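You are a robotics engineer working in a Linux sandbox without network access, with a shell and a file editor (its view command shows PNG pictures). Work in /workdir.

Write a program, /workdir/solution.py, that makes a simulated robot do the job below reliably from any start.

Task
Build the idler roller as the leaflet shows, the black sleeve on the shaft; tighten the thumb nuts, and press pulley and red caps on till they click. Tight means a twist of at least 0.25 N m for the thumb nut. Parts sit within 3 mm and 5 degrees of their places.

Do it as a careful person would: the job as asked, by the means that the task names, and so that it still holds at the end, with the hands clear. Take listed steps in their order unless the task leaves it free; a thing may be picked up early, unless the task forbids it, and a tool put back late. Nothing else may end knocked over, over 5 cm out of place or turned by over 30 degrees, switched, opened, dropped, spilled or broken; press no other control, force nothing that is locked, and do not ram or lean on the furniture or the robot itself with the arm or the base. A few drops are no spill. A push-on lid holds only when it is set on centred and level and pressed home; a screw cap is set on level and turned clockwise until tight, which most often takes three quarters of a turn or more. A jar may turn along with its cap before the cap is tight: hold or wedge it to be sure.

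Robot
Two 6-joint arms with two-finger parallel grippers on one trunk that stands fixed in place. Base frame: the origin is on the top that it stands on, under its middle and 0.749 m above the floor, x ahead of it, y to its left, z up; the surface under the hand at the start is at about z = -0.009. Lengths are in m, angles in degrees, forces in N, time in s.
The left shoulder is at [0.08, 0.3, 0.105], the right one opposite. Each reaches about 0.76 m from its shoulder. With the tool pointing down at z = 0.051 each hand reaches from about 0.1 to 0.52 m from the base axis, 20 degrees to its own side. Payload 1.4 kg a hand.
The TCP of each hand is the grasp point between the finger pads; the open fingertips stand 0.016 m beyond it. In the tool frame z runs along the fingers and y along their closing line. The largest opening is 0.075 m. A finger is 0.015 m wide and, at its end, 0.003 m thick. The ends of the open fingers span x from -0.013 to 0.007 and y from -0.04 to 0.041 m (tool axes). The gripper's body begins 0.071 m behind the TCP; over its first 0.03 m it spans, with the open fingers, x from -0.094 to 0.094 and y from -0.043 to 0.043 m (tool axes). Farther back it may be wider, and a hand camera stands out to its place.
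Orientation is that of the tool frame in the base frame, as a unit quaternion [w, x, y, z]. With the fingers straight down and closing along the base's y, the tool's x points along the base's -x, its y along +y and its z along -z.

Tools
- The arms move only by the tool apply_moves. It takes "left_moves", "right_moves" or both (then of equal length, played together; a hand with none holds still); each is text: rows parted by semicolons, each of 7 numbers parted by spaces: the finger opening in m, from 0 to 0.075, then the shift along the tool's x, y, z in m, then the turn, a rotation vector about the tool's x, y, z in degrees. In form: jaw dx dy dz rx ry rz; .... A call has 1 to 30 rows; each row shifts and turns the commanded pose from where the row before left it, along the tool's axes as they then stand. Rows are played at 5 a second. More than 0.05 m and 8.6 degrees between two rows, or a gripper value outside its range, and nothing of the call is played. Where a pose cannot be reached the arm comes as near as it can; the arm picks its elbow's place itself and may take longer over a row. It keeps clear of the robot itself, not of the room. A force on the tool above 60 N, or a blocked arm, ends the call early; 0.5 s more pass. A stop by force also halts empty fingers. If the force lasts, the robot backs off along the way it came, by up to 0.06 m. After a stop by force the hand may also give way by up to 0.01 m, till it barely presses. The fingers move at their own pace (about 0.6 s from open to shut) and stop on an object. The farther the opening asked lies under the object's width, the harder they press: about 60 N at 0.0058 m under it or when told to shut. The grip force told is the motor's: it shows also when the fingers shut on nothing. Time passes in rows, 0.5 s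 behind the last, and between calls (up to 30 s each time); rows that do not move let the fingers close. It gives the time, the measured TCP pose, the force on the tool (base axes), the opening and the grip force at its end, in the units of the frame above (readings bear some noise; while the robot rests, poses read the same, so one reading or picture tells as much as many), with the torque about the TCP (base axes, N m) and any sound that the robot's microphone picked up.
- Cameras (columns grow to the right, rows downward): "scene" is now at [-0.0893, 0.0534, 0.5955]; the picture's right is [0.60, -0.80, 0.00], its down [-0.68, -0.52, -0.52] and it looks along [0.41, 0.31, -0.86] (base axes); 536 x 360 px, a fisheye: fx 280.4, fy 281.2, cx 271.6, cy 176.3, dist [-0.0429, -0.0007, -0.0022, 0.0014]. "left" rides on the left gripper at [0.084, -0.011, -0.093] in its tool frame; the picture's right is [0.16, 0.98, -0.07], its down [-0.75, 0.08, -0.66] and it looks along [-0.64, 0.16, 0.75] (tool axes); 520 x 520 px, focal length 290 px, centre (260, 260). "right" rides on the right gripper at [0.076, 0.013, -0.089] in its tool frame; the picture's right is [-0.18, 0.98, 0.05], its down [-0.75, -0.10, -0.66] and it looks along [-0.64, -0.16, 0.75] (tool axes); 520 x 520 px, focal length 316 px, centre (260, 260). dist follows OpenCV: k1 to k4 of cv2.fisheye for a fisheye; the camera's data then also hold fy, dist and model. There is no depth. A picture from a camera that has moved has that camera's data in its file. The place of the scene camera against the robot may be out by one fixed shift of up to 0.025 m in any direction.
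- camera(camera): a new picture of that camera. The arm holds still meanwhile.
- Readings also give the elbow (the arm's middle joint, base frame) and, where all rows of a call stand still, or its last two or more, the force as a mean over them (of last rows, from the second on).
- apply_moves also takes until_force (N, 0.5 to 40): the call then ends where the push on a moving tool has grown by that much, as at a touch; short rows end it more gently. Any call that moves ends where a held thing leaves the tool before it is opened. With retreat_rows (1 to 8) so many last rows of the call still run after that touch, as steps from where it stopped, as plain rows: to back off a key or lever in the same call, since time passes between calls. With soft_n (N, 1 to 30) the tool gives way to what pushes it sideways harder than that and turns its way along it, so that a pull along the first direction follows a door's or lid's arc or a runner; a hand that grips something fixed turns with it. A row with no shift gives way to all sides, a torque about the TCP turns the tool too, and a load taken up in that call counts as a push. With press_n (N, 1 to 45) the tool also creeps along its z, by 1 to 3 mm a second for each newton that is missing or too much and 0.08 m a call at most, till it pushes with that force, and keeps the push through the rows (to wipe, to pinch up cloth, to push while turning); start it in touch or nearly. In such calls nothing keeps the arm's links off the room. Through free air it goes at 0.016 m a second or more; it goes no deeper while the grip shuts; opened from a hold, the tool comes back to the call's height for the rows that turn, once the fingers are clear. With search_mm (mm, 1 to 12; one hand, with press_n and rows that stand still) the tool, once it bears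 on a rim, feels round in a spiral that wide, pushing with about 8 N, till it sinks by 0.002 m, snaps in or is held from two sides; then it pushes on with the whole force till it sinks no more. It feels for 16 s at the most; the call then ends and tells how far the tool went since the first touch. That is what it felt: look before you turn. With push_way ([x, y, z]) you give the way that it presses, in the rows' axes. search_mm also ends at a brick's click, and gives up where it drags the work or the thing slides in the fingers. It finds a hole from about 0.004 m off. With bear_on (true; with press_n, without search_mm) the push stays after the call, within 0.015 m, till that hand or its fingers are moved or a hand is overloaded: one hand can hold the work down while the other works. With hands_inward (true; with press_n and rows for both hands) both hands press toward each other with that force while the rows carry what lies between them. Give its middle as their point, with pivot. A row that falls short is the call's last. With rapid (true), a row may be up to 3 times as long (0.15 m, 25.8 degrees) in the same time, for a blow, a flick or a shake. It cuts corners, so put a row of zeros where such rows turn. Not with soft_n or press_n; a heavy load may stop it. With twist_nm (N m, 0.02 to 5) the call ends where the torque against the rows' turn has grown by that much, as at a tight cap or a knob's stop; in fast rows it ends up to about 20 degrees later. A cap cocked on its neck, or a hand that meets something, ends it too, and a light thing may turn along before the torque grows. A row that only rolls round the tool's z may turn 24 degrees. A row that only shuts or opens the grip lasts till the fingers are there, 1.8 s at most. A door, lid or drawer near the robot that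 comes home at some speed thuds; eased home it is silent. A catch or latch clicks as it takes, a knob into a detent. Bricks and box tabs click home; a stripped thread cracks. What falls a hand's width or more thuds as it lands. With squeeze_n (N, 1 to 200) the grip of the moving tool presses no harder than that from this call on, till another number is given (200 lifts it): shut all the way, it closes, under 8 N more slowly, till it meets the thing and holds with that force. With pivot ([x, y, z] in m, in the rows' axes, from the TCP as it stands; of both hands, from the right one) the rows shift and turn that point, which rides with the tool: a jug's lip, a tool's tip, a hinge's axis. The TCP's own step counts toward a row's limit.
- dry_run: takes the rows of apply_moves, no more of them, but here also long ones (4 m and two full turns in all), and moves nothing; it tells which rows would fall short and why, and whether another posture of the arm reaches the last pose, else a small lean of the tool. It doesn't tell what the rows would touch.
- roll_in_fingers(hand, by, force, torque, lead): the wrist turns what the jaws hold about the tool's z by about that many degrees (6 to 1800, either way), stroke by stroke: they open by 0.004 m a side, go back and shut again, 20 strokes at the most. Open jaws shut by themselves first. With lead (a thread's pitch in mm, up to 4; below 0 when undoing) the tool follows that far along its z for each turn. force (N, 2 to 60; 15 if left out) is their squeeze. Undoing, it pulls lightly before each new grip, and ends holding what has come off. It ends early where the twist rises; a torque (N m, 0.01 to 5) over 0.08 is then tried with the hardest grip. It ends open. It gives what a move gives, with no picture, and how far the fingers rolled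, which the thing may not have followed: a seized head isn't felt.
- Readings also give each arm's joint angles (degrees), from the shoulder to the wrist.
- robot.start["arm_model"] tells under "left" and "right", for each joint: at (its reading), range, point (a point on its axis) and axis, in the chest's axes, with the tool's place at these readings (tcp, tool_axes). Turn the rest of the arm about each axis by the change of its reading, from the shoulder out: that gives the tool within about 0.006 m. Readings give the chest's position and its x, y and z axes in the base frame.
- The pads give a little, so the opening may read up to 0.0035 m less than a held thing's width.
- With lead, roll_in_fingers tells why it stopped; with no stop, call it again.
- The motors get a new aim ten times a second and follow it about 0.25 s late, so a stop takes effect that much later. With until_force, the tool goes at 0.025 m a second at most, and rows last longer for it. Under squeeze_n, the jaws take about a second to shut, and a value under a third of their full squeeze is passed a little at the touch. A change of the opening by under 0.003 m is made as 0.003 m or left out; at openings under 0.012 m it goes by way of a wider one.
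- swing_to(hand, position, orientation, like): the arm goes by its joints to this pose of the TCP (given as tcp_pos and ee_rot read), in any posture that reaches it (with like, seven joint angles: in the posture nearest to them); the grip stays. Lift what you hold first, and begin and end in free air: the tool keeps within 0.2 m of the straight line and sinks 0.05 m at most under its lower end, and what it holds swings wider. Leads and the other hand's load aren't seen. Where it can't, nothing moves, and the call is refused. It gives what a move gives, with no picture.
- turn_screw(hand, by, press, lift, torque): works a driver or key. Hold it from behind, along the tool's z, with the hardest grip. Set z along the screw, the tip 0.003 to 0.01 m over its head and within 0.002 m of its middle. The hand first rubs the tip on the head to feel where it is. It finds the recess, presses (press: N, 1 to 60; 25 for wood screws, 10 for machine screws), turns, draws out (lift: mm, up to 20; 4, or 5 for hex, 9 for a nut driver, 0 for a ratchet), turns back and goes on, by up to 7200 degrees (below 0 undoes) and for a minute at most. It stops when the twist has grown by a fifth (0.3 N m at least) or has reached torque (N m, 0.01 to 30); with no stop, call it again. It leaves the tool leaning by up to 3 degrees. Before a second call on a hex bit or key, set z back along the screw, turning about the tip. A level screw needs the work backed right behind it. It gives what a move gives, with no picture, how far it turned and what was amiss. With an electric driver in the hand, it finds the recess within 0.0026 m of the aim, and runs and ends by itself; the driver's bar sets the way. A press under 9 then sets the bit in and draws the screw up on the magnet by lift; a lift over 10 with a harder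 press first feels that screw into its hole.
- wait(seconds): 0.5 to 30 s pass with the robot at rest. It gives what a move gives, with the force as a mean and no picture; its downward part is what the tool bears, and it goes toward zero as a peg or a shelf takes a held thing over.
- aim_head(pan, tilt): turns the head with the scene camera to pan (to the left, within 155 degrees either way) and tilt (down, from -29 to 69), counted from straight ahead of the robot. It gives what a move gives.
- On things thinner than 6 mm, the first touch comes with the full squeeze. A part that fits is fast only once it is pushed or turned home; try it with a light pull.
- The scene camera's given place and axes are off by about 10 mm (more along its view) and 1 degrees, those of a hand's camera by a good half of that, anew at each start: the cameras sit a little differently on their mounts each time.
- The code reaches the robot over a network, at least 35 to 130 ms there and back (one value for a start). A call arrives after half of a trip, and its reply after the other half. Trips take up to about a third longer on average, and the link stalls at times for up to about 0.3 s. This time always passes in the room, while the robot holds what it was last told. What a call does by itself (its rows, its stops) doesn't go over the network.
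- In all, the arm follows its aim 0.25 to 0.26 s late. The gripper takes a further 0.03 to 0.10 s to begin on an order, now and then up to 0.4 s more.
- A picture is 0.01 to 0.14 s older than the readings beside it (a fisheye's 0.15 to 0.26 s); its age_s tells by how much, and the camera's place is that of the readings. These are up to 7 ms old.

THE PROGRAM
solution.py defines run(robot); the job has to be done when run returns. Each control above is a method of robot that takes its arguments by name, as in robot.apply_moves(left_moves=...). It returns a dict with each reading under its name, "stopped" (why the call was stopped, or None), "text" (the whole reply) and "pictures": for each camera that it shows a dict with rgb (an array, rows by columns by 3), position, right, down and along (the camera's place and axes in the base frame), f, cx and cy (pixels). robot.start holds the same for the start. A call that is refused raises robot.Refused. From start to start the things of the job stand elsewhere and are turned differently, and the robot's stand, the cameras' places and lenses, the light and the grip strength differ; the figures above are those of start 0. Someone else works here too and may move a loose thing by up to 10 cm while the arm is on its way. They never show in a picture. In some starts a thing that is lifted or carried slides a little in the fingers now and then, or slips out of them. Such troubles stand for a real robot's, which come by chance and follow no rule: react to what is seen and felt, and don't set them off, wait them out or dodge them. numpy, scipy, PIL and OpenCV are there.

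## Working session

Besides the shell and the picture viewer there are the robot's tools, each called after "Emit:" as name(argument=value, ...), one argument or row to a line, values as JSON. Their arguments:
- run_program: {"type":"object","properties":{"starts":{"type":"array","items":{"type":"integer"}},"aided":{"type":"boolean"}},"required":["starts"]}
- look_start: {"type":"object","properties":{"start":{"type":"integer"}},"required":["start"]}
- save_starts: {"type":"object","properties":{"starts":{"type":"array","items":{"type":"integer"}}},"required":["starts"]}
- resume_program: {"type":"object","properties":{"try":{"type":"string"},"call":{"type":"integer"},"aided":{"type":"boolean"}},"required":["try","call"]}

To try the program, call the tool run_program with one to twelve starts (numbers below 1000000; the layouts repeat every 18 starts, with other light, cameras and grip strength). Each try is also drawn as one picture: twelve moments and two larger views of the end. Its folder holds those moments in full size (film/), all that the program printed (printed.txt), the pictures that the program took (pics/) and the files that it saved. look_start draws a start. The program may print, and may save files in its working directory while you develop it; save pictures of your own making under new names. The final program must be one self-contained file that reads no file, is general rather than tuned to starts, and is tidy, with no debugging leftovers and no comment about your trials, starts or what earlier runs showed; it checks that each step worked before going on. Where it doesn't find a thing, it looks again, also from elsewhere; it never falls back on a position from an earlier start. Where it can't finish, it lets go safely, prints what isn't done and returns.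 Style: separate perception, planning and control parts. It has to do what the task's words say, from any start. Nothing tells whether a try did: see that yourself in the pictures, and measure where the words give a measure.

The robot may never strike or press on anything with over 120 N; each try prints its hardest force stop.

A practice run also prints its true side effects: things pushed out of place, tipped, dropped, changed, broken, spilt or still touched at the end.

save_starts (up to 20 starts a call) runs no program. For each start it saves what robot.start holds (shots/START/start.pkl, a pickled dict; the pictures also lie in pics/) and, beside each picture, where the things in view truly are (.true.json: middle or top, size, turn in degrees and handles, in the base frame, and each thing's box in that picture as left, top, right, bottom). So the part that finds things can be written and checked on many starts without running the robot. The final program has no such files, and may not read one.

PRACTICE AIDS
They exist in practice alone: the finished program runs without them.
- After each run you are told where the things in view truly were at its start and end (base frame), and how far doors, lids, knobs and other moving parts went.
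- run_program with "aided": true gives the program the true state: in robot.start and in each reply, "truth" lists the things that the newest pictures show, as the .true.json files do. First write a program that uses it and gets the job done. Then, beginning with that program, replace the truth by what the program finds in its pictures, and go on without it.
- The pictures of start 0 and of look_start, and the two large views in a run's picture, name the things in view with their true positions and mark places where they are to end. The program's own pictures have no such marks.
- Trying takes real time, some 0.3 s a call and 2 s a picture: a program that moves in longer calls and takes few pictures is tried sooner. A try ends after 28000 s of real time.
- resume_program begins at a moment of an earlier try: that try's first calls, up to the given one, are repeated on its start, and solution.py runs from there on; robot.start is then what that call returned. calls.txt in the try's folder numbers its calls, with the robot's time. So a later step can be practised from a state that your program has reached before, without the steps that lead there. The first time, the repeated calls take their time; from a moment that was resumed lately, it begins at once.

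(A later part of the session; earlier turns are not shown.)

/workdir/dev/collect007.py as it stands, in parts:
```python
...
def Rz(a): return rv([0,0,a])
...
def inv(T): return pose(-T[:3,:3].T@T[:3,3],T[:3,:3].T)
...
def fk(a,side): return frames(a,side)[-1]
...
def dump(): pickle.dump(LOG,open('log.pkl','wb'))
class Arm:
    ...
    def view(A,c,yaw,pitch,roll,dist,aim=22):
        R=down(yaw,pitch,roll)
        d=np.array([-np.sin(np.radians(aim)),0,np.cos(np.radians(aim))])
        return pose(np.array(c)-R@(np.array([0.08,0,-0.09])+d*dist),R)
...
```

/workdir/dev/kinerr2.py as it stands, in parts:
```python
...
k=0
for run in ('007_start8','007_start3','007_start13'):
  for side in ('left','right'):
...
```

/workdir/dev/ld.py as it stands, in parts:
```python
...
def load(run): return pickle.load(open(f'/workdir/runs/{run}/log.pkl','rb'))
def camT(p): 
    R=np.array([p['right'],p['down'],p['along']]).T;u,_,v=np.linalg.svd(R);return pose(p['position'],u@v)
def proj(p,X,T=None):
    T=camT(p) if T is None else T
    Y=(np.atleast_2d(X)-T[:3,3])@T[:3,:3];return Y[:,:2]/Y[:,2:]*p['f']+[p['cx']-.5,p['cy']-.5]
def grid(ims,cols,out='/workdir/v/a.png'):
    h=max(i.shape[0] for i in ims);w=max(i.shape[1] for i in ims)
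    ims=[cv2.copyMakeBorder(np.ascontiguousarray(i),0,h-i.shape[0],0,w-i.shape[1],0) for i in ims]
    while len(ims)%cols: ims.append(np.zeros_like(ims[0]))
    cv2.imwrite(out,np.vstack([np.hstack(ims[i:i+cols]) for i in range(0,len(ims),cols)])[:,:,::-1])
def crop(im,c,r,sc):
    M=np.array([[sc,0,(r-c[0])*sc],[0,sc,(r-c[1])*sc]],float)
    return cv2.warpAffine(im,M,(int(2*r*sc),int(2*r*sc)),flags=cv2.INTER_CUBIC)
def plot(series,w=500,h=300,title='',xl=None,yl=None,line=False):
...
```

Emit:
run_program(
  starts=[8,3,13],
  aided=true,
)

```text
start 8: the program ran to its end; ended at 86 s after 123 calls; force stops 0; side effects: none; picture: runs/009_start8/film.png
truly, at the start (base frame, m): bearing bed middle [0.3, 0.084, 0.025], turned -90.0 degrees; bearing shell middle [0.231, 0.367, 0.007], turned -153.0 degrees; bearing shell middle [0.259, 0.305, 0.007], turned -6.0 degrees; idler shaft middle [0.393, 0.401, 0.015], turned 5.0 degrees; roller sleeve middle [0.322, 0.443, 0.019], turned -175.0 degrees; bearing cap middle [0.39, -0.19, 0.012], turned 44.0 degrees; bearing cap middle [0.377, -0.274, 0.012], turned -126.0 degrees; belt pulley middle [0.329, 0.336, 0.019], turned 5.0 degrees; nipple cap middle [0.352, -0.316, 0.006], turned -104.0 degrees; thumb nut middle [0.328, -0.148, 0.01], turned 164.0 degrees; thumb nut middle [0.296, -0.209, 0.01], turned 166.0 degrees; nipple cap middle [0.378, -0.336, 0.006], turned 92.0 degrees; thumb nut middle [0.281, -0.265, 0.01], turned -167.0 degrees; thumb nut middle [0.264, -0.339, 0.01], turned -18.0 degrees; idler cap tray middle [0.338, -0.268, 0.003], turned -106.0 degrees; idler shaft tray middle [0.311, 0.393, 0.008], turned -85.0 degrees
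truly, at the end (base frame, m): bearing bed middle [0.3, 0.084, 0.025], turned -90.0 degrees; bearing shell middle [0.233, 0.471, 0.007], turned 95.0 degrees; bearing shell middle [0.238, 0.415, 0.007], turned 95.0 degrees; bearing shell middle [0.231, 0.367, 0.007], turned -153.0 degrees; bearing shell middle [0.259, 0.305, 0.007], turned -6.0 degrees; idler shaft middle [0.393, 0.401, 0.015], turned 5.0 degrees; roller sleeve middle [0.322, 0.443, 0.019], turned -175.0 degrees; bearing cap middle [0.39, -0.19, 0.012], turned 44.0 degrees; bearing cap middle [0.377, -0.274, 0.012], turned -126.0 degrees; belt pulley middle [0.329, 0.336, 0.019], turned 5.0 degrees; nipple cap middle [0.352, -0.316, 0.006], turned -104.0 degrees; thumb nut middle [0.328, -0.148, 0.01], turned 164.0 degrees; thumb nut middle [0.296, -0.209, 0.01], turned 166.0 degrees; nipple cap middle [0.378, -0.336, 0.006], turned 92.0 degrees; thumb nut middle [0.281, -0.265, 0.01], turned -167.0 degrees; thumb nut middle [0.264, -0.339, 0.01], turned -18.0 degrees

start 3: the program ran to its end; ended at 79 s after 123 calls; force stops 0; side effects: none; picture: runs/009_start3/film.png
truly, at the start (base frame, m): bearing bed middle [0.276, 0.097, 0.026], turned -83.0 degrees; bearing shell middle [0.227, 0.342, 0.009], turned -143.0 degrees; bearing shell middle [0.236, 0.299, 0.009], turned 33.0 degrees; idler shaft middle [0.374, 0.372, 0.016], turned -3.0 degrees; roller sleeve middle [0.312, 0.421, 0.021], turned 177.0 degrees; bearing cap middle [0.357, -0.149, 0.014], turned -35.0 degrees; bearing cap middle [0.365, -0.218, 0.014], turned 114.0 degrees; belt pulley middle [0.304, 0.319, 0.021], turned -3.0 degrees; nipple cap middle [0.351, -0.29, 0.009], turned -134.0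 degrees; thumb nut middle [0.241, -0.15, 0.012], turned -171.0 degrees; thumb nut middle [0.261, -0.209, 0.012], turned -86.0 degrees; nipple cap middle [0.429, -0.268, 0.009], turned 6.0 degrees; thumb nut middle [0.269, -0.272, 0.012], turned -3.0 degrees; thumb nut middle [0.254, -0.35, 0.012], turned -164.0 degrees; idler cap tray middle [0.324, -0.246, 0.006], turned -81.0 degrees; idler shaft tray middle [0.295, 0.375, 0.01], turned -93.0 degrees
truly, at the end (base frame, m): bearing bed middle [0.276, 0.097, 0.026], turned -83.0 degrees; bearing shell middle [0.232, 0.46, 0.009], turned 87.0 degrees; bearing shell middle [0.229, 0.406, 0.009], turned 87.0 degrees; bearing shell middle [0.227, 0.342, 0.009], turned -143.0 degrees; bearing shell middle [0.236, 0.299, 0.009], turned 33.0 degrees; idler shaft middle [0.374, 0.372, 0.016], turned -3.0 degrees; roller sleeve middle [0.312, 0.421, 0.021], turned 177.0 degrees; bearing cap middle [0.357, -0.149, 0.014], turned -35.0 degrees; bearing cap middle [0.365, -0.218, 0.014], turned 114.0 degrees; belt pulley middle [0.304, 0.319, 0.021], turned -3.0 degrees; nipple cap middle [0.351, -0.29, 0.009], turned -134.0 degrees; thumb nut middle [0.241, -0.15, 0.012], turned -171.0 degrees; thumb nut middle [0.261, -0.209, 0.012], turned -86.0 degrees; nipple cap middle [0.429, -0.268, 0.009], turned 6.0 degrees; thumb nut middle [0.269, -0.272, 0.012], turned -3.0 degrees; thumb nut middle [0.254, -0.35, 0.012], turned -164.0 degrees

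start 13: the program crashed; ended at 0 s after 0 calls; force stops 0; side effects: none; picture: runs/009_start13/film.png
truly, at the start (base frame, m): bearing bed middle [0.306, 0.054, 0.023], turned -99.0 degrees; bearing shell middle [0.323, 0.412, 0.005], turned 77.0 degrees; bearing shell middle [0.31, 0.358, 0.005], turned 77.0 degrees; bearing shell middle [0.291, 0.314, 0.005], turned 1.0 degrees; bearing shell middle [0.301, 0.241, 0.005], turned 45.0 degrees; idler shaft middle [0.452, 0.298, 0.012], turned -13.0 degrees; roller sleeve middle [0.397, 0.359, 0.017], turned -13.0 degrees; bearing cap middle [0.329, -0.202, 0.01], turned -83.0 degrees; bearing cap middle [0.348, -0.27, 0.01], turned 31.0 degrees; belt pulley middle [0.372, 0.256, 0.017], turned -13.0 degrees; nipple cap middle [0.324, -0.352, 0.004], turned -51.0 degrees; thumb nut middle [0.232, -0.19, 0.007], turned -7.0 degrees; thumb nut middle [0.23, -0.249, 0.007], turned 32.0 degrees; nipple cap middle [0.363, -0.329, 0.004], turned 64.0 degrees; thumb nut middle [0.223, -0.304, 0.007], turned -37.0 degrees; thumb nut middle [0.231, -0.37, 0.007], turned 8.0 degrees
truly, at the end (base frame, m): bearing bed middle [0.306, 0.054, 0.023], turned -99.0 degrees; bearing shell middle [0.323, 0.412, 0.005], turned 77.0 degrees; bearing shell middle [0.31, 0.358, 0.005], turned 77.0 degrees; bearing shell middle [0.291, 0.314, 0.005], turned 1.0 degrees; bearing shell middle [0.301, 0.241, 0.005], turned 45.0 degrees; idler shaft middle [0.452, 0.298, 0.012], turned -13.0 degrees; roller sleeve middle [0.397, 0.359, 0.017], turned -13.0 degrees; bearing cap middle [0.329, -0.202, 0.01], turned -83.0 degrees; bearing cap middle [0.348, -0.27, 0.01], turned 31.0 degrees; belt pulley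 middle [0.372, 0.256, 0.017], turned -13.0 degrees; nipple cap middle [0.324, -0.352, 0.004], turned -51.0 degrees; thumb nut middle [0.232, -0.19, 0.007], turned -7.0 degrees; thumb nut middle [0.23, -0.249, 0.007], turned 32.0 degrees; nipple cap middle [0.363, -0.329, 0.004], turned 64.0 degrees; thumb nut middle [0.223, -0.304, 0.007], turned -37.0 degrees; thumb nut middle [0.231, -0.37, 0.007], turned 8.0 degrees
Traceback (most recent call last):
  File "solution.py", line 103, in run
    tr=[t for t in robot.start['truth'] if t['name']=='idler shaft tray'][0]['centre']
       ~~~~~~~~~~~~~~~~~~~~~~~~~~~~~~~~~~~~~~~~~~~~~~~~~~~~~~~~~~~~~~~~~~^^^
IndexError: list index out of range
```

```bash
cd /workdir; cat > /tmp/a.py <<'E'
exec(open('/workdir/dev/ld.py').read())
from scipy.optimize import least_squares
ims=[]
for st in (8,3):
    js,D=pickle.load(open(f'/workdir/runs/009_start{st}/steps.pkl','rb'));js=list(js)
    d0=D[18];g0=d0['g'];m=np.zeros_like(g0);m[20:190,30:490]=1
    p0=cv2.goodFeaturesToTrack(g0,60,.03,6,mask=m)
    T0=camT(d0['p']);M=inv(fk(d0['a'],'left'))@T0;P=d0['p']
    ray=np.c_[(p0[:,0]-259.5)/P['f'],np.ones(len(p0))]@T0[:3,:3].T;X=T0[:3,3]+ray*((0.012-T0[2,3])/ray[:,2])[:,None]
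    out=[]
    for d in D:
        init=proj(P,X,camT(d['p'])).astype(np.float32)[:,None]
        p1,s,_=cv2.calcOpticalFlowPyrLK(g0,d['g'],p0,init.copy(),winSize=(15,15),maxLevel=1,flags=cv2.OPTFLOW_USE_INITIAL_FLOW)
        def res(x):
            a=d['a'].copy();a[js]=x;return (proj(P,X,fk(a,'left')@M)-p1[:,0])[s[:,0]>0].ravel()
        out.append(least_squares(res,d['a'][js],loss='cauchy',f_scale=.3).x)
    out=np.array(out)
    for k,j in enumerate(js):
        c=np.array([d['c'][j] for d in D]);a=np.array([d['a'][j] for d in D]);n=np.arange(len(c))
        ims.append(plot([(n,c-c[0]),(n,a-c[0]),(n,out[:,k]-c[0]),(n,(out[:,k]-a)*3)],w=750,h=450,title=f'J{j+1} cmd red, read blue, true green, 3*(true-read)',line=True))
grid(ims,2)
E
python3 /tmp/a.py
```

```text
(no output)
```

View /workdir/v/a.png

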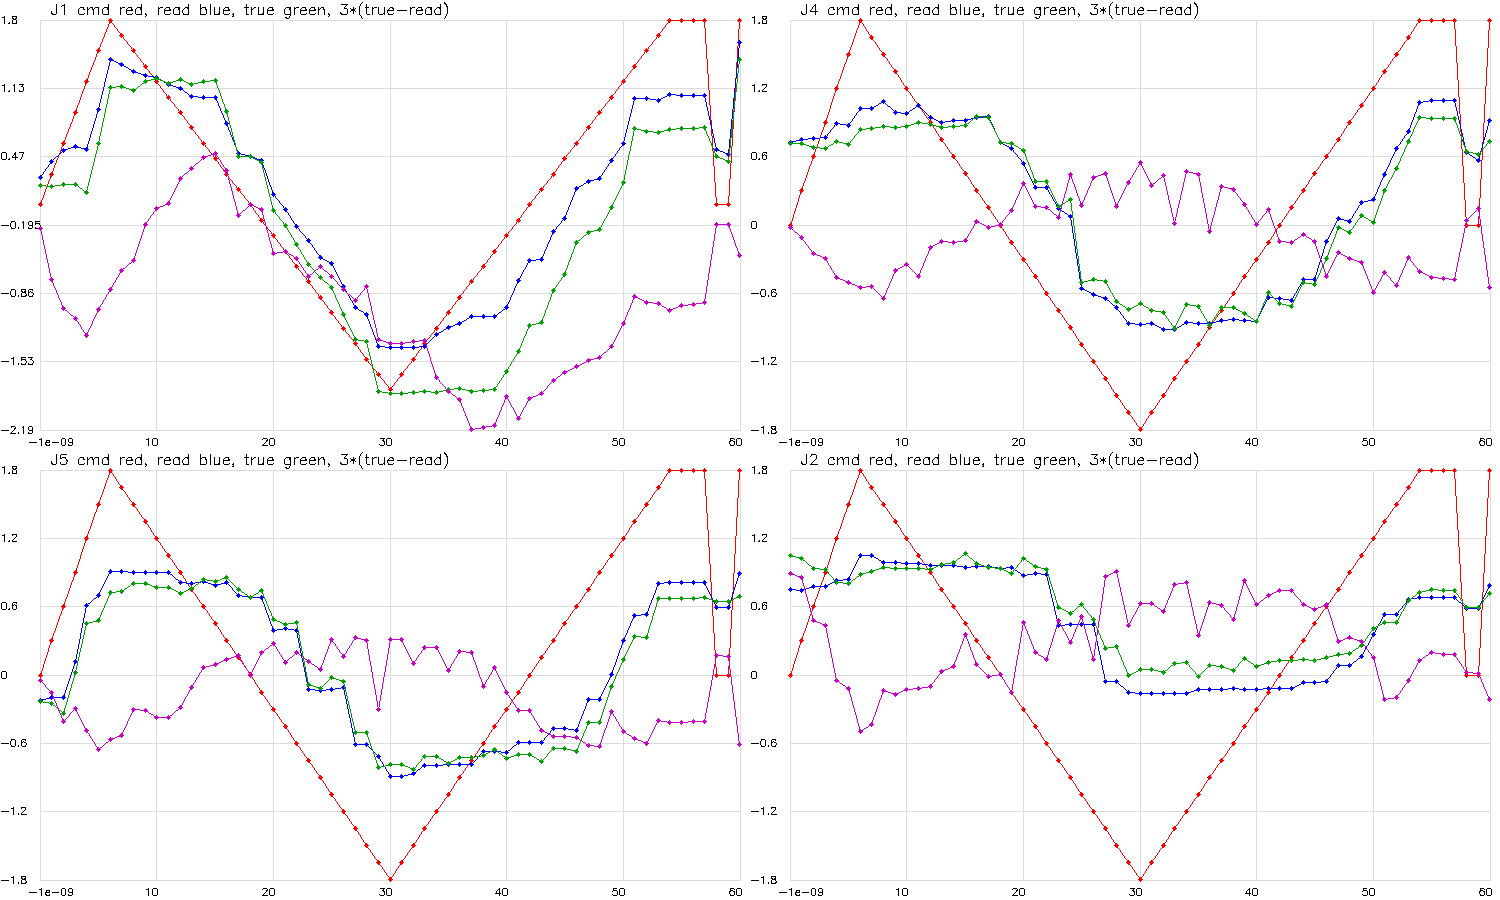

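```bash
cd /workdir
cat > /tmp/a.py <<'E'
exec(open('/workdir/dev/ld.py').read())
ims=[]
for run in ('007_start3','007_start13'):
  L=load(run)
  P=[e for e in L if e['kind']=='pic' and e['tag'][:3]!='bed']
  print([(i,e['tag']) for i,e in enumerate(P)])
  if run=='007_start3':
    for i,e in enumerate(P):
      im=cv2.resize(np.ascontiguousarray(e['pic']['rgb'][::-1,::-1][170:]),None,fx=.6,fy=.6,interpolation=cv2.INTER_AREA);cv2.putText(im,str(i),(3,15),0,.5,(255,255,0));ims.append(im)
grid(ims,5)
E
python3 /tmp/a.py
```

```text
[(0, 'belt pulley'), (1, 'belt pulley'), (2, 'belt pulley'), (3, 'belt pulley'), (4, 'idler shaft'), (5, 'idler shaft'), (6, 'idler shaft'), (7, 'idler shaft'), (8, 'roller sleeve'), (9, 'roller sleeve'), (10, 'roller sleeve'), (11, 'roller sleeve'), (12, 'bearing shell'), (13, 'bearing shell'), (14, 'bearing shell'), (15, 'bearing shell'), (16, 'bearing cap'), (17, 'bearing cap'), (18, 'bearing cap'), (19, 'bearing cap'), (20, 'thumb nut'), (21, 'thumb nut'), (22, 'thumb nut'), (23, 'thumb nut'), (24, 'nipple cap'), (25, 'nipple cap'), (26, 'nipple cap'), (27, 'nipple cap')]
[(0, 'belt pulley'), (1, 'belt pulley'), (2, 'belt pulley'), (3, 'belt pulley'), (4, 'idler shaft'), (5, 'idler shaft'), (6, 'idler shaft'), (7, 'roller sleeve'), (8, 'roller sleeve'), (9, 'roller sleeve'), (10, 'bearing shell'), (11, 'bearing shell'), (12, 'bearing shell'), (13, 'bearing shell'), (14, 'bearing cap'), (15, 'bearing cap'), (16, 'bearing cap'), (17, 'bearing cap'), (18, 'thumb nut'), (19, 'thumb nut'), (20, 'thumb nut'), (21, 'thumb nut'), (22, 'nipple cap'), (23, 'nipple cap'), (24, 'nipple cap'), (25, 'nipple cap')]
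```

View /workdir/v/a.png

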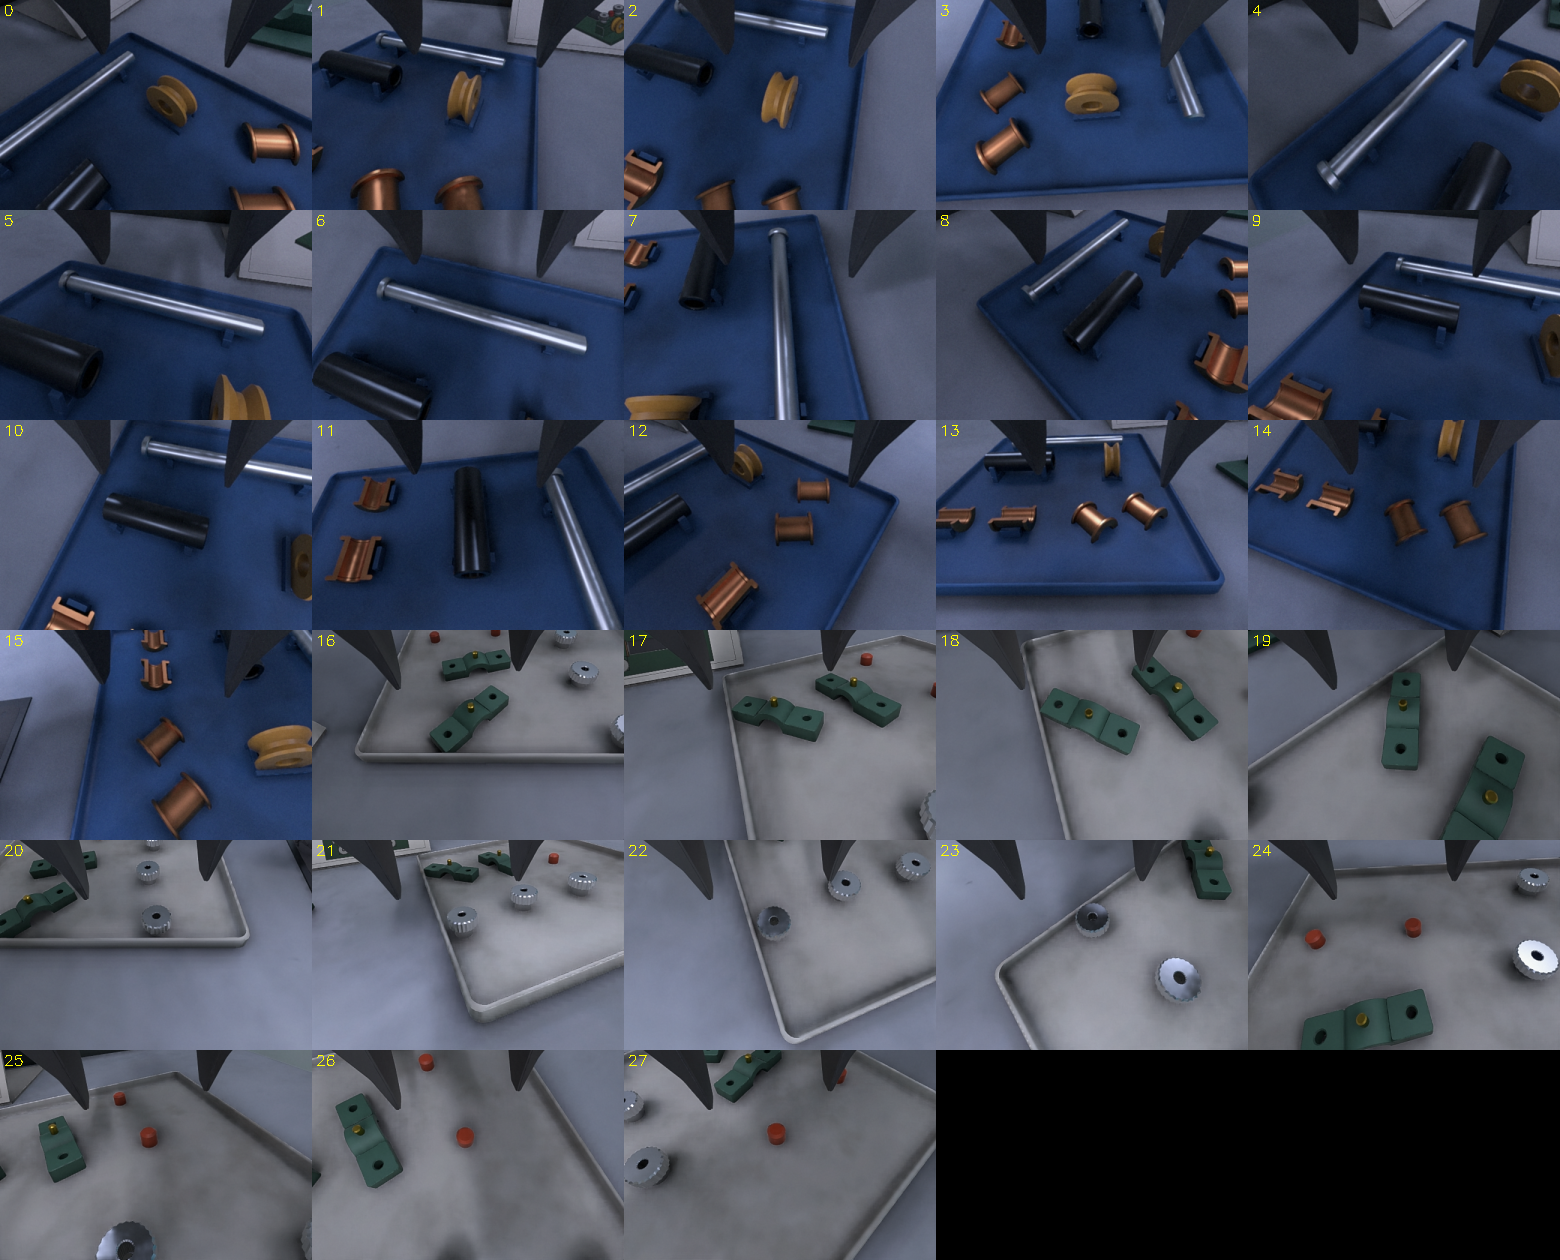

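```bash
cd /workdir; cat > /tmp/a.py <<'E'
exec(open('/workdir/dev/ld.py').read())
ims=[]
L=load('007_start3')
P=[e for e in L if e['kind']=='pic' and e['tag'][:3]!='bed']
for i,x,y,r in ((3,1092,95,60),(2,778,100,60),(11,358,560,55),(12,728,596,65),(15,180,804,60),(13,1095,520,55),(24,1363,1020,60),(17,778,715,80),(21,462,920,40),(25,149,1137,25),(4,1332,172,40),(5,88,372,60),(6,575,343,30),(13,1010,520,55),(3,1090,28,40)):
    c=((x-312*(i%5))/.6,(y-210*(i//5))/.6+170)
    im=crop(np.ascontiguousarray(P[i]['pic']['rgb'][::-1,::-1]),c,r,150/r);ims.append((255*(im/255.)**.6).astype(np.uint8))
grid(ims,5)
E
python3 /tmp/a.py
```

```text
(no output)
```

View /workdir/v/a.png

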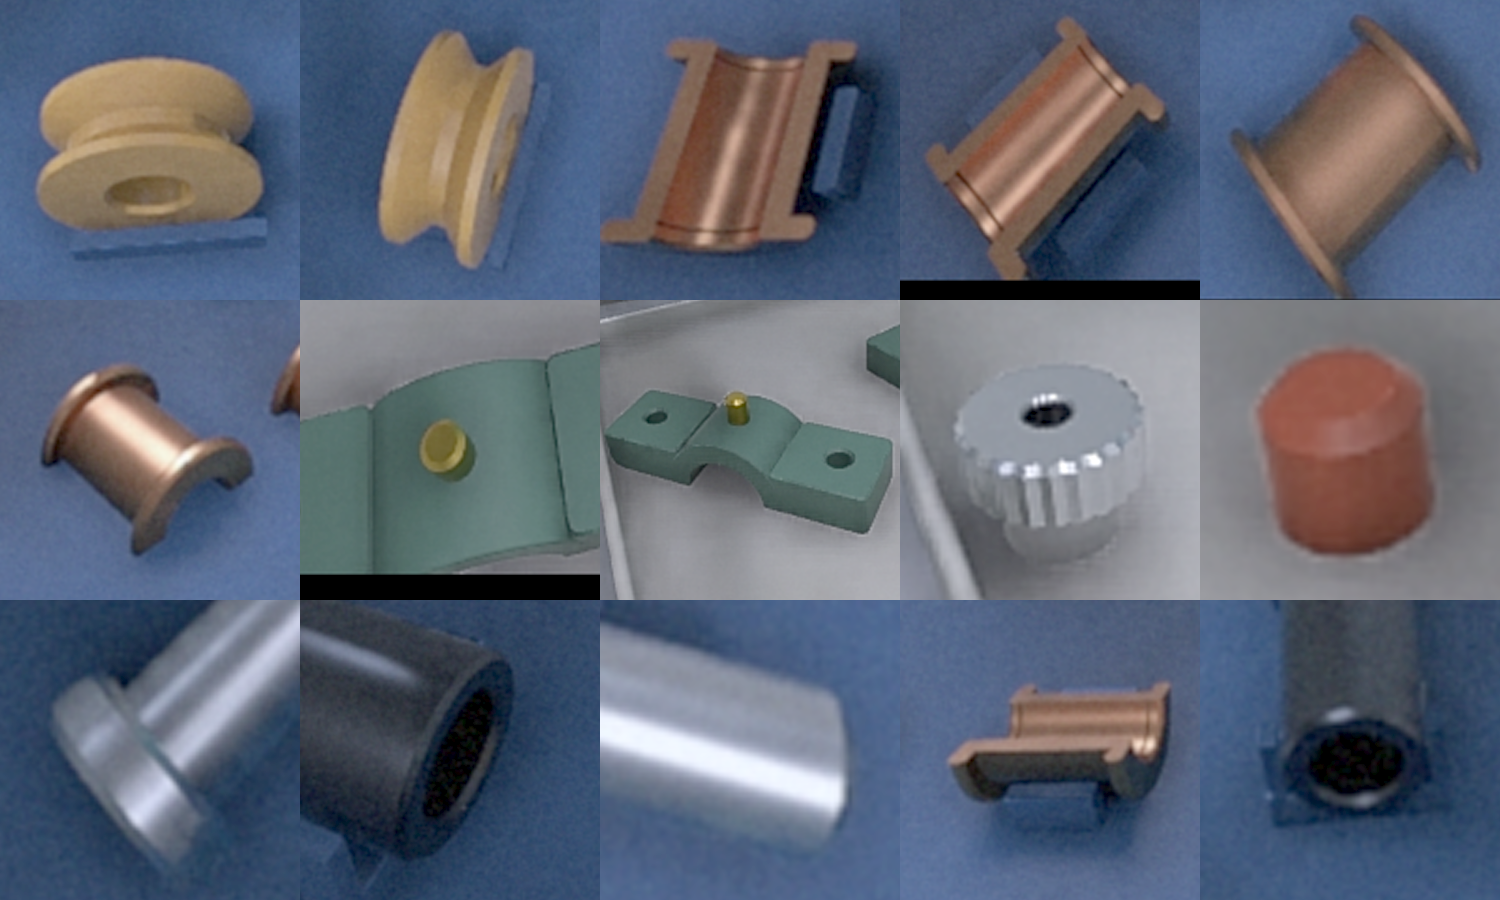

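```bash
cd /workdir; cat > /tmp/a.py <<'E'
exec(open('/workdir/dev/ld.py').read())
import json,glob
ims=[];ALL={}
for st in range(18):
    th=[]
    for s in (st,st+18,st+36):
      for f in sorted(glob.glob(f'shots/{s}/pics/*.true.json')):
        j=json.load(open(f));j=j if isinstance(j,list) else j.get('things',j)
        for t in j:
            c=t.get('centre',t.get('middle'))
            if not any(u['name']==t['name'] and np.linalg.norm(np.subtract(u['centre'],c))<.025 for u in th): th.append(t)
    ALL[st]=th
    im=np.full((250,390,3),255,np.uint8);px=lambda p:(int(195-p[1]*250),int(215-p[0]*250))
    for y in (.3,-.3):
        cv2.circle(im,px((.06,y)),int(.5*250),(200,200,200));cv2.circle(im,px((.06,y)),int(.15*250),(200,200,200))
    for t in th:
        n=t['name'];c=np.array(t['centre'][:2]);s=t['size'];yaw=t['yaw']
        if n in('idler shaft','roller sleeve','belt pulley'): s=(s[0],s[2])
        col={'bearing bed':(0,140,0),'idler shaft tray':(0,0,255),'idler cap tray':(120,120,120),'bearing shell':(230,120,0),'nipple cap':(255,0,0),'bearing cap':(0,160,0),'belt pulley':(200,200,0)}.get(n,(0,0,0))
        P=[px(c+Rz(yaw)[:2,:2]@[a*s[0]/2,b*s[1]/2]) for a,b in((1,1),(1,-1),(-1,-1),(-1,1))];cv2.polylines(im,[np.array(P)],True,col)
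    cv2.putText(im,str(st),(3,15),0,.5,0);cv2.rectangle(im,(0,0),(389,249),0);ims.append(im)
grid(ims,4);pickle.dump(ALL,open('dev/layouts.pkl','wb'))
for st,th in ALL.items():
    g=lambda n:[t for t in th if t['name']==n]
    if g('idler shaft tray'):
        tr=g('idler shaft tray')[0];sc=g('bearing bed')[0]['size'][0]/.2
        print(st,np.round(np.array(tr['size'])/sc*1e3),[(t['name'][-5:],*np.round((Rz(-tr['yaw'])@np.subtract(t['centre'],tr['centre']))[:2]/sc*1e3).astype(int).tolist(),int(t['yaw']-tr['yaw'])%360) for n in ('idler shaft','roller sleeve','belt pulley') for t in g(n)],[np.round(np.array(t['size'])/sc*1e3) for t in g('idler cap tray')])
E
python3 /tmp/a.py
```

```text
0 [240. 260.  24.] [('shaft', -2, 85, 90), ('leeve', -50, 15, 90), ('ulley', 59, 14, 90)] [array([240., 286.,  14.])]
3 [240. 260.  25.] [('shaft', -1, 85, 90), ('leeve', -50, 16, 270), ('ulley', 60, 13, 90)] [array([272., 295.,  16.])]
4 [240. 260.  24.] [('shaft', -1, 86, 270), ('leeve', -50, 16, 270), ('ulley', 60, 14, 90)] []
5 [241. 261.  24.] [('shaft', -1, 84, 90), ('leeve', -51, 15, 90), ('ulley', 60, 13, 90)] [array([249., 281.,  14.])]
6 [240. 261.  24.] [('shaft', 0, 86, 90), ('leeve', -49, 15, 90), ('ulley', 60, 13, 90)] []
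8 [240. 261.  25.] [('shaft', -1, 84, 90), ('leeve', -50, 16, 270), ('ulley', 60, 13, 90)] [array([267., 271.,  14.])]
9 [240. 260.  25.] [('shaft', -1, 85, 89), ('leeve', -51, 15, 89), ('ulley', 59, 13, 90)] [array([250., 273.,  16.])]
12 [241. 260.  25.] [('shaft', -1, 85, 90), ('leeve', -50, 14, 90), ('ulley', 60, 13, 90)] [array([262., 259.,  14.])]
15 [240. 260.  24.] [('shaft', -2, 84, 90), ('leeve', -50, 14, 90), ('ulley', 59, 13, 90)] [array([240., 237.,  13.])]
16 [241. 260.  24.] [('shaft', -1, 85, 90), ('leeve', -50, 15, 90), ('ulley', 60, 13, 90)] [array([241., 247.,  14.])]
```

View /workdir/v/a.png

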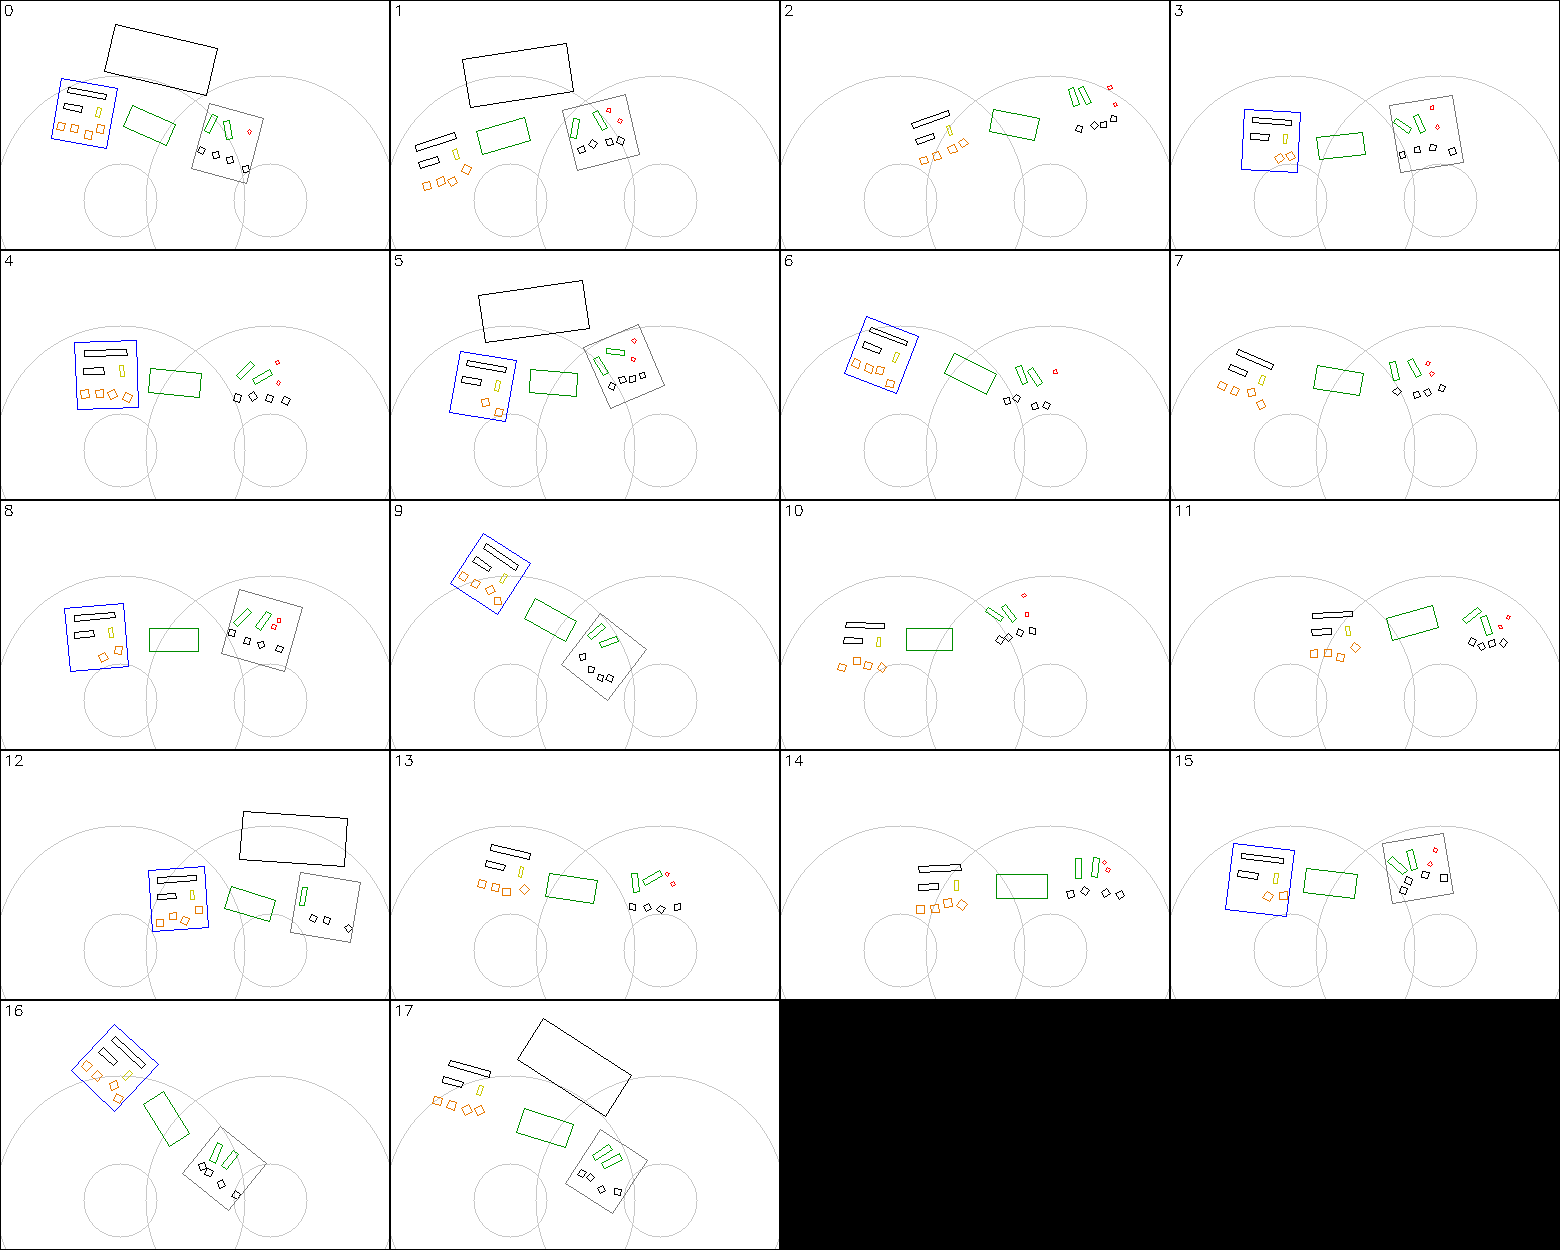

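```bash
mkdir -p /workdir/src; cd /workdir; cat > src/a_geometry.py <<'E'
"""Builds the idler roller with two arms, guided by the hand cameras.

Lengths are in mm and angles in degrees; poses are 4 x 4 matrices in the base frame.
The file has five parts: models, perception, planning, control and the job.
"""
import functools
import itertools
from dataclasses import dataclass, field

import cv2
import numpy as np
from numpy.lib.stride_tricks import sliding_window_view
from scipy.optimize import least_squares
from scipy.spatial.transform import Rotation

cv2.setNumThreads(1)


class Trouble(Exception):
    """A step did not work."""


# ======================================================================================
# Models: geometry
# ======================================================================================

X, Y, Z = np.eye(3)


def norm(v):
    return np.linalg.norm(v, axis=-1)


def unit(v):
    v = np.asarray(v, float)
    return v / np.maximum(norm(v), 1e-12)[..., None]


def rot(vector):
    """Rotation matrix of a rotation vector."""
    return cv2.Rodrigues(np.radians(np.asarray(vector, float)))[0]


def rotvec(matrix):
    return Rotation.from_matrix(matrix[:3, :3]).as_rotvec(degrees=True)


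def pose(position=(0, 0, 0), matrix=np.eye(3)):
    result = np.eye(4)
    result[:3, :3], result[:3, 3] = matrix, position
    return result


def turn(vector):
    return pose(matrix=rot(vector))


def inv(frame):
    return pose(-frame[:3, :3].T @ frame[:3, 3], frame[:3, :3].T)


def apply(frame, points):
    return np.asarray(points, float) @ frame[:3, :3].T + frame[:3, 3]


def shifted(frame, shift):
    return pose(frame[:3, 3] + shift, frame[:3, :3])


def turned(frame, vector, about=None):
    """The frame turned by a rotation vector of the base frame, about a point or itself."""
    about = frame[:3, 3] if about is None else np.asarray(about)
    return pose(about, rot(vector)) @ shifted(frame, -about)


def swing(a, b):
    """The smallest rotation vector that takes direction a to direction b."""
    axis = np.cross(a, b)
    return unit(axis) * np.degrees(np.arctan2(norm(axis), np.dot(a, b)))


def angle(a, b):
    return np.degrees(np.arccos(np.clip(unit(a) @ unit(b), -1, 1)))


def bearing(v):
    return np.degrees(np.arctan2(v[1], v[0]))


def heading(yaw):
    return rot(Z * yaw)[:, 0]


def gap(a, b):
    """Distance and angle between two poses."""
    cosine = (np.sum(a[:3, :3] * b[:3, :3]) - 1) / 2
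    return norm(a[:3, 3] - b[:3, 3]), np.degrees(np.arccos(np.clip(cosine, -1, 1)))


def line(a, b, step, turn_step=6.0):
    """Poses on the straight way from a (left out) to b."""
    shift, vector = b[:3, 3] - a[:3, 3], rotvec(b @ inv(a))
    count = max(1, int(np.ceil(max(norm(shift) / step, norm(vector) / turn_step))))
    return [shifted(turned(a, vector * k / count), shift * k / count) for k in range(1, count + 1)]


# ======================================================================================
# Models: the arms
# ======================================================================================

SIDES = {"left": 1, "right": -1}
DOWN = np.diag([-1.0, 1.0, -1.0])
JOINT_LOW = np.array([-148, -88, -88, -178, -88, -118.0])
JOINT_HIGH = np.array([148, 118, 85, -2, 88, 118.0])
JOINT_AXES = (Z, Y, Y, Y, X, Z)
LINKS = ((0, 0, 0), (20, 0, 0), (0, 0, 264), (245, 0, 60), (0, 0, -74), (0, 0, 0))
WRIST_TO_TOOL = pose((-44, 0, -166.3), DOWN)


def arm_base(side):
    return np.array([60.0, 300.0 * SIDES[side], 105.0])


def link_frames(side, joints):
    frames, frame = [], pose(arm_base(side))
    for link, axis, value in zip(LINKS, JOINT_AXES, joints):
        frame = frame @ pose(link, rot(axis * value))
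        frames.append(frame)
    return frames


def forward(side, joints):
    return link_frames(side, joints)[-1] @ WRIST_TO_TOOL


def jacobian(side, joints, point):
    """Shift of a point on the hand, and turn of the hand, for a degree of each joint."""
    frames = link_frames(side, joints)
    axes = np.array([frame[:3, :3] @ axis for frame, axis in zip(frames, JOINT_AXES)])
    levers = point - np.array([frame[:3, 3] for frame in frames])
    return np.hstack([np.radians(np.cross(axes, levers)), axes]).T


def inverse(side, tool):
    """Joint angles for a tool pose, or None where the arm is too short."""
    wrist = (tool @ inv(WRIST_TO_TOOL))[:3, 3] - arm_base(side)
    yaw = bearing(wrist)
    m = rot(-yaw * Z) @ tool[:3, :3] @ DOWN
    pitch = np.arctan2(m[0, 2], m[2, 2])
    out = norm(wrist[:2]) - LINKS[1][0] - LINKS[4][2] * np.sin(pitch)
    up = wrist[2] - LINKS[4][2] * np.cos(pitch)
    upper, fore, span = norm(LINKS[2]), norm(LINKS[3]), np.hypot(out, up)
    if not 50 < span < upper + fore:
        return None
    shoulder = np.arctan2(out, up) - np.arccos((upper**2 + span**2 - fore**2) / (2 * upper * span))
    elbow = (np.pi - np.arccos((upper**2 + fore**2 - span**2) / (2 * upper * fore))
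             - np.arctan2(LINKS[3][0], LINKS[3][2]))
    lean, roll = np.arcsin(np.clip(-m[1, 2], -1, 1)), np.arctan2(m[1, 0], m[1, 1])
    return np.r_[yaw, np.degrees([shoulder, elbow, pitch - shoulder - elbow, lean, roll])]


E
cat > src/b_solids.py <<'E'
# ======================================================================================
# Models: solids, with their edges (for the cameras) and distances (for planning)
# ======================================================================================

ALONG_X = pose(matrix=np.array([Y, Z, X]).T)


def arc(centre, radius, start, end, count=16):
    angles = np.radians(np.linspace(start, end, count + 1))
    return list(zip(centre[0] + radius * np.cos(angles), centre[1] + radius * np.sin(angles)))


def rectangle(a0, a1, b0, b1):
    return [(a0, b0), (a1, b0), (a1, b1), (a0, b1)]


def polygon_sides(polygon):
    """Start, end, outward normal and the previous side's normal of every side."""
    start = np.array(polygon, float)
    end = np.roll(start, -1, 0)
    way = np.sign(np.sum(start[:, 0] * end[:, 1] - start[:, 1] * end[:, 0]))
    normals = unit(end - start)[:, ::-1] * [way, -way]
    return zip(start, end, normals, np.roll(normals, 1, 0))


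class Outline:
    """Signed distance to a polygon, from a table."""

    CELLS = 5.0

    def __init__(self, polygon):
        polygon = np.array(polygon, float)
        self.low = polygon.min(0) - 6
        self.size = np.ceil((polygon.max(0) + 6 - self.low) * self.CELLS).astype(int)
        inside = np.zeros(self.size[::-1], np.uint8)
        corners = np.round((polygon - self.low) * self.CELLS * 16).astype(np.int32)
        cv2.fillPoly(inside, [corners], 1, shift=4)
        self.table = (cv2.distanceTransform(1 - inside, cv2.DIST_L2, 5) + inside
                      - cv2.distanceTransform(inside, cv2.DIST_L2, 5)) / self.CELLS

    def __call__(self, a, b):
        i, j = (a - self.low[0]) * self.CELLS, (b - self.low[1]) * self.CELLS
        column, row = np.clip(i, 0, self.size[0] - 1), np.clip(j, 0, self.size[1] - 1)
        return (self.table[(row + 0.5).astype(int), (column + 0.5).astype(int)]
                + np.hypot(i - column, j - row) / self.CELLS)


class Solid:
    """Points along edges; each edge is (start, end, normal of one face, of the other)."""

    def __init__(self, edges, frame, spacing):
        start, end, first, second = (np.array(column, float) for column in zip(*edges))
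        counts = np.maximum(1, np.round(norm(end - start) / spacing + 0.013)).astype(int)
        index = np.repeat(np.arange(len(counts)), counts)
        share = np.concatenate([(np.arange(count) + 0.5) / count for count in counts])
        self.points = apply(frame, start[index] + (end - start)[index] * share[:, None])
        self.tangents, self.first, self.second = (
            unit(v)[index] @ frame[:3, :3].T for v in (end - start, first, second))
        self.lengths = (norm(end - start) / counts)[index]
        corners = apply(frame, np.vstack([start, end]))
        self.low, self.high, self.local = corners.min(0), corners.max(0), inv(frame)


class Prism(Solid):
    def __init__(self, polygon, z0, z1, frame=np.eye(4), spacing=2.0):
        edges = []
        for a, b, normal, before in polygon_sides(polygon):
            edges += [([*a, z0], [*b, z0], [*normal, 0], -Z), ([*a, z1], [*b, z1], [*normal, 0], Z),
                      ([*a, z0], [*a, z1], [*normal, 0], [*before, 0])]
        super().__init__(edges, frame, spacing)
        self.outline, self.z0, self.z1 = Outline(polygon), z0, z1

    def distance(self, points):
        x, y, z = np.moveaxis(apply(self.local, points), -1, 0)
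        return np.maximum(self.outline(x, y), np.maximum(self.z0 - z, z - self.z1))


class Lathe(Solid):
    """A profile of (radius, z) turned about z, fully or through the half with y > 0."""

    def __init__(self, profile, frame=np.eye(4), half=False, facets=40, spacing=1.5):
        def at(p, t):
            return [p[0] * np.cos(t), p[0] * np.sin(t), p[1]]

        h = np.pi / facets
        angles = 2 * h * np.arange(facets // 2 if half else facets)
        edges = []
        for a, b, normal, before in polygon_sides(profile):
            if a[0] > 0:
                edges += [(at(a, t), at(a, t + 2 * h), at(normal, t + h), at(before, t + h))
                          for t in angles]
            if a[0] + b[0] > 0 and abs(normal[0]) > 0.05:
                edges += [(at(a, t), at(b, t), at(normal, t - h), at(normal, t + h))
                          for t in angles[int(half):]]
            if half:
                edges += [(at(a, t), at(b, t), at(normal, t), -Y) for t in (0, np.pi)]
        super().__init__(edges, frame, spacing)
        self.outline, self.half = Outline([(r or -5, z) for r, z in profile]), half

    def distance(self, points):
        x, y, z = np.moveaxis(apply(self.local, points), -1, 0)
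        distance = self.outline(np.hypot(x, y), z)
        return np.maximum(distance, -y) if self.half else distance


class Mouth(Solid):
    """The rim of a hole in a face that looks along z: an edge without a body."""

    def __init__(self, radius, frame):
        sides = polygon_sides(arc((0, 0), radius, 0, 342, 19))
        super().__init__([([*a, 0], [*b, 0], Z, -Z * 0) for a, b, _, _ in sides], frame, 1.5)

    def distance(self, points):
        return np.full(points.shape[:-1], np.inf)


class Finger(Solid):
    """A finger, lofted through four rails that run from its tip to its root."""

    def __init__(self, rails):
        def normal(a, k):
            b = (a + 1) % 4
            n = np.cross(rails[b, k + 1] - rails[a, k], rails[a, k + 1] - rails[b, k])
            outward = rails[[a, b], k:k + 2].mean((0, 1)) - rails[:, k:k + 2].mean((0, 1))
            return n * np.sign(n @ outward)

        edges = [(rails[a, 0], rails[(a + 1) % 4, 0], normal(a, 0), Z) for a in range(4)]
        edges += [(rails[a, k], rails[a, k + 1], normal(a, k), normal((a - 1) % 4, k))
                  for a in range(4) for k in range(rails.shape[1] - 1)]
        super().__init__(edges, np.eye(4), 2.0)
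        self.rails = rails[:, ::-1]

    def distance(self, points):
        x, y, z = np.moveaxis(points, -1, 0)
        near, far, inner, outer = (np.interp(z, self.rails[a, :, 2], self.rails[a, :, k])
                                   for a, k in ((0, 0), (3, 0), (0, 1), (1, 1)))
        return np.maximum.reduce([x - near, (far - x) * 0.7, z - self.high[2], self.low[2] - z,
                                  y - np.maximum(inner, outer), np.minimum(inner, outer) - y])


class Shape:
    """A union of solids, scaled."""

    def __init__(self, solids, scale=1.0):
        self.solids, self.scale = solids, scale
        self.points, self.lengths, self.tangents, self.first, self.second = (
            np.concatenate([getattr(solid, name) for solid in solids])
            for name in ("points", "lengths", "tangents", "first", "second"))
        self.points = self.points * scale
        self.weights = np.minimum(self.lengths / 1.5, 1.0)
        self.sharp = np.sum(self.first * self.second, 1) < 0.6
        self.low, self.high = self.points.min(0), self.points.max(0)
        self.middle, self.radius = (self.low + self.high) / 2, norm(self.high - self.low) / 2

    def distance(self, points):
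        return np.min([solid.distance(points / self.scale) for solid in self.solids], 0) * self.scale

    def hides(self, eye, points, depth=0.25):
        """Which points' lines of sight pass more than depth inside this shape."""
        points, eye = points / self.scale, eye / self.scale
        hidden = np.zeros(len(points), bool)
        ray = np.where(eye == points, 1e-9, eye - points)
        grow = max(0.0, -depth)
        for solid in self.solids:
            a, b = (solid.low - grow - points) / ray, (solid.high + grow - points) / ray
            enter = np.maximum(np.minimum(a, b).max(1), 0)
            leave = np.minimum(np.maximum(a, b).min(1), 1)
            i = np.flatnonzero((leave > enter + 1e-3) & ~hidden)
            if len(i):
                t = enter[i, None] + (leave - enter)[i, None] * np.linspace(0.01, 0.99, 24)
                samples = points[i, None] + t[..., None] * ray[i, None]
                hidden[i] = solid.distance(samples).min(1) < -depth
        return hidden

    def contour(self, eye):
        """Indices of the points on outlines and sharp edges that are seen from eye."""
        ray = eye - self.points
        first, second = np.sum(ray * self.first, 1) > 0, np.sum(ray * self.second, 1) > 0
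        index = np.flatnonzero((first != second) | (self.sharp & first))
        return index[~self.hides(eye, self.points[index])]

    @functools.lru_cache(maxsize=None)
    def _coarse_contour(self, direction):
        index = self.contour(self.middle + unit(direction) * max(220.0, 3 * self.radius))
        along = np.cumsum(self.lengths[index])
        return index[np.searchsorted(along, (np.arange(90) + 0.5) / 90 * along[-1])]

    def coarse_contour(self, eye):
        """Evenly spread contour points for about this direction of view."""
        return self._coarse_contour(tuple(np.round(unit(eye - self.middle) * 9)))


E
cat > /tmp/a.py <<'E'
exec(open('/workdir/dev/ld.py').read())
print(pickle.load(open('/workdir/shots/5/start.pkl','rb'))['pictures']['scene'].keys())
import glob,json
print([t for t in pickle.load(open('dev/layouts.pkl','rb'))[5] if 'leaf' in t['name']])
L=load('006_start4');P=[e for e in L if e['kind']=='pic' and 'dist' in e['pic']]
print([(e['tag'],e['pic']['position']) for e in P])
P2=[e for e in load('006_start3') if e['kind']=='pic' and 'dist' in e['pic']]
grid([e['pic']['rgb'] for e in P+P2],3)
E
python3 /tmp/a.py
```

```text
dict_keys(['position', 'right', 'down', 'along', 'f', 'cx', 'cy', 'fy', 'dist', 'model', 'age_s', 'rgb'])
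[{'name': 'idler roller leaflet', 'centre': [0.613, 0.203, 0.123], 'size': [0.42, 0.193, 0.265], 'yaw': -82.0, 'tilt': 0, 'foot_top_z': [-0.01, 0.256], 'box': [0, 241, 359, 520]}]
[]Traceback (most recent call last):
  File "/tmp/a.py", line 8, in <module>
    grid([e['pic']['rgb'] for e in P+P2],3)
    ~~~~^^^^^^^^^^^^^^^^^^^^^^^^^^^^^^^^^^^
  File "<string>", line 10, in grid
ValueError: max() iterable argument is empty
```

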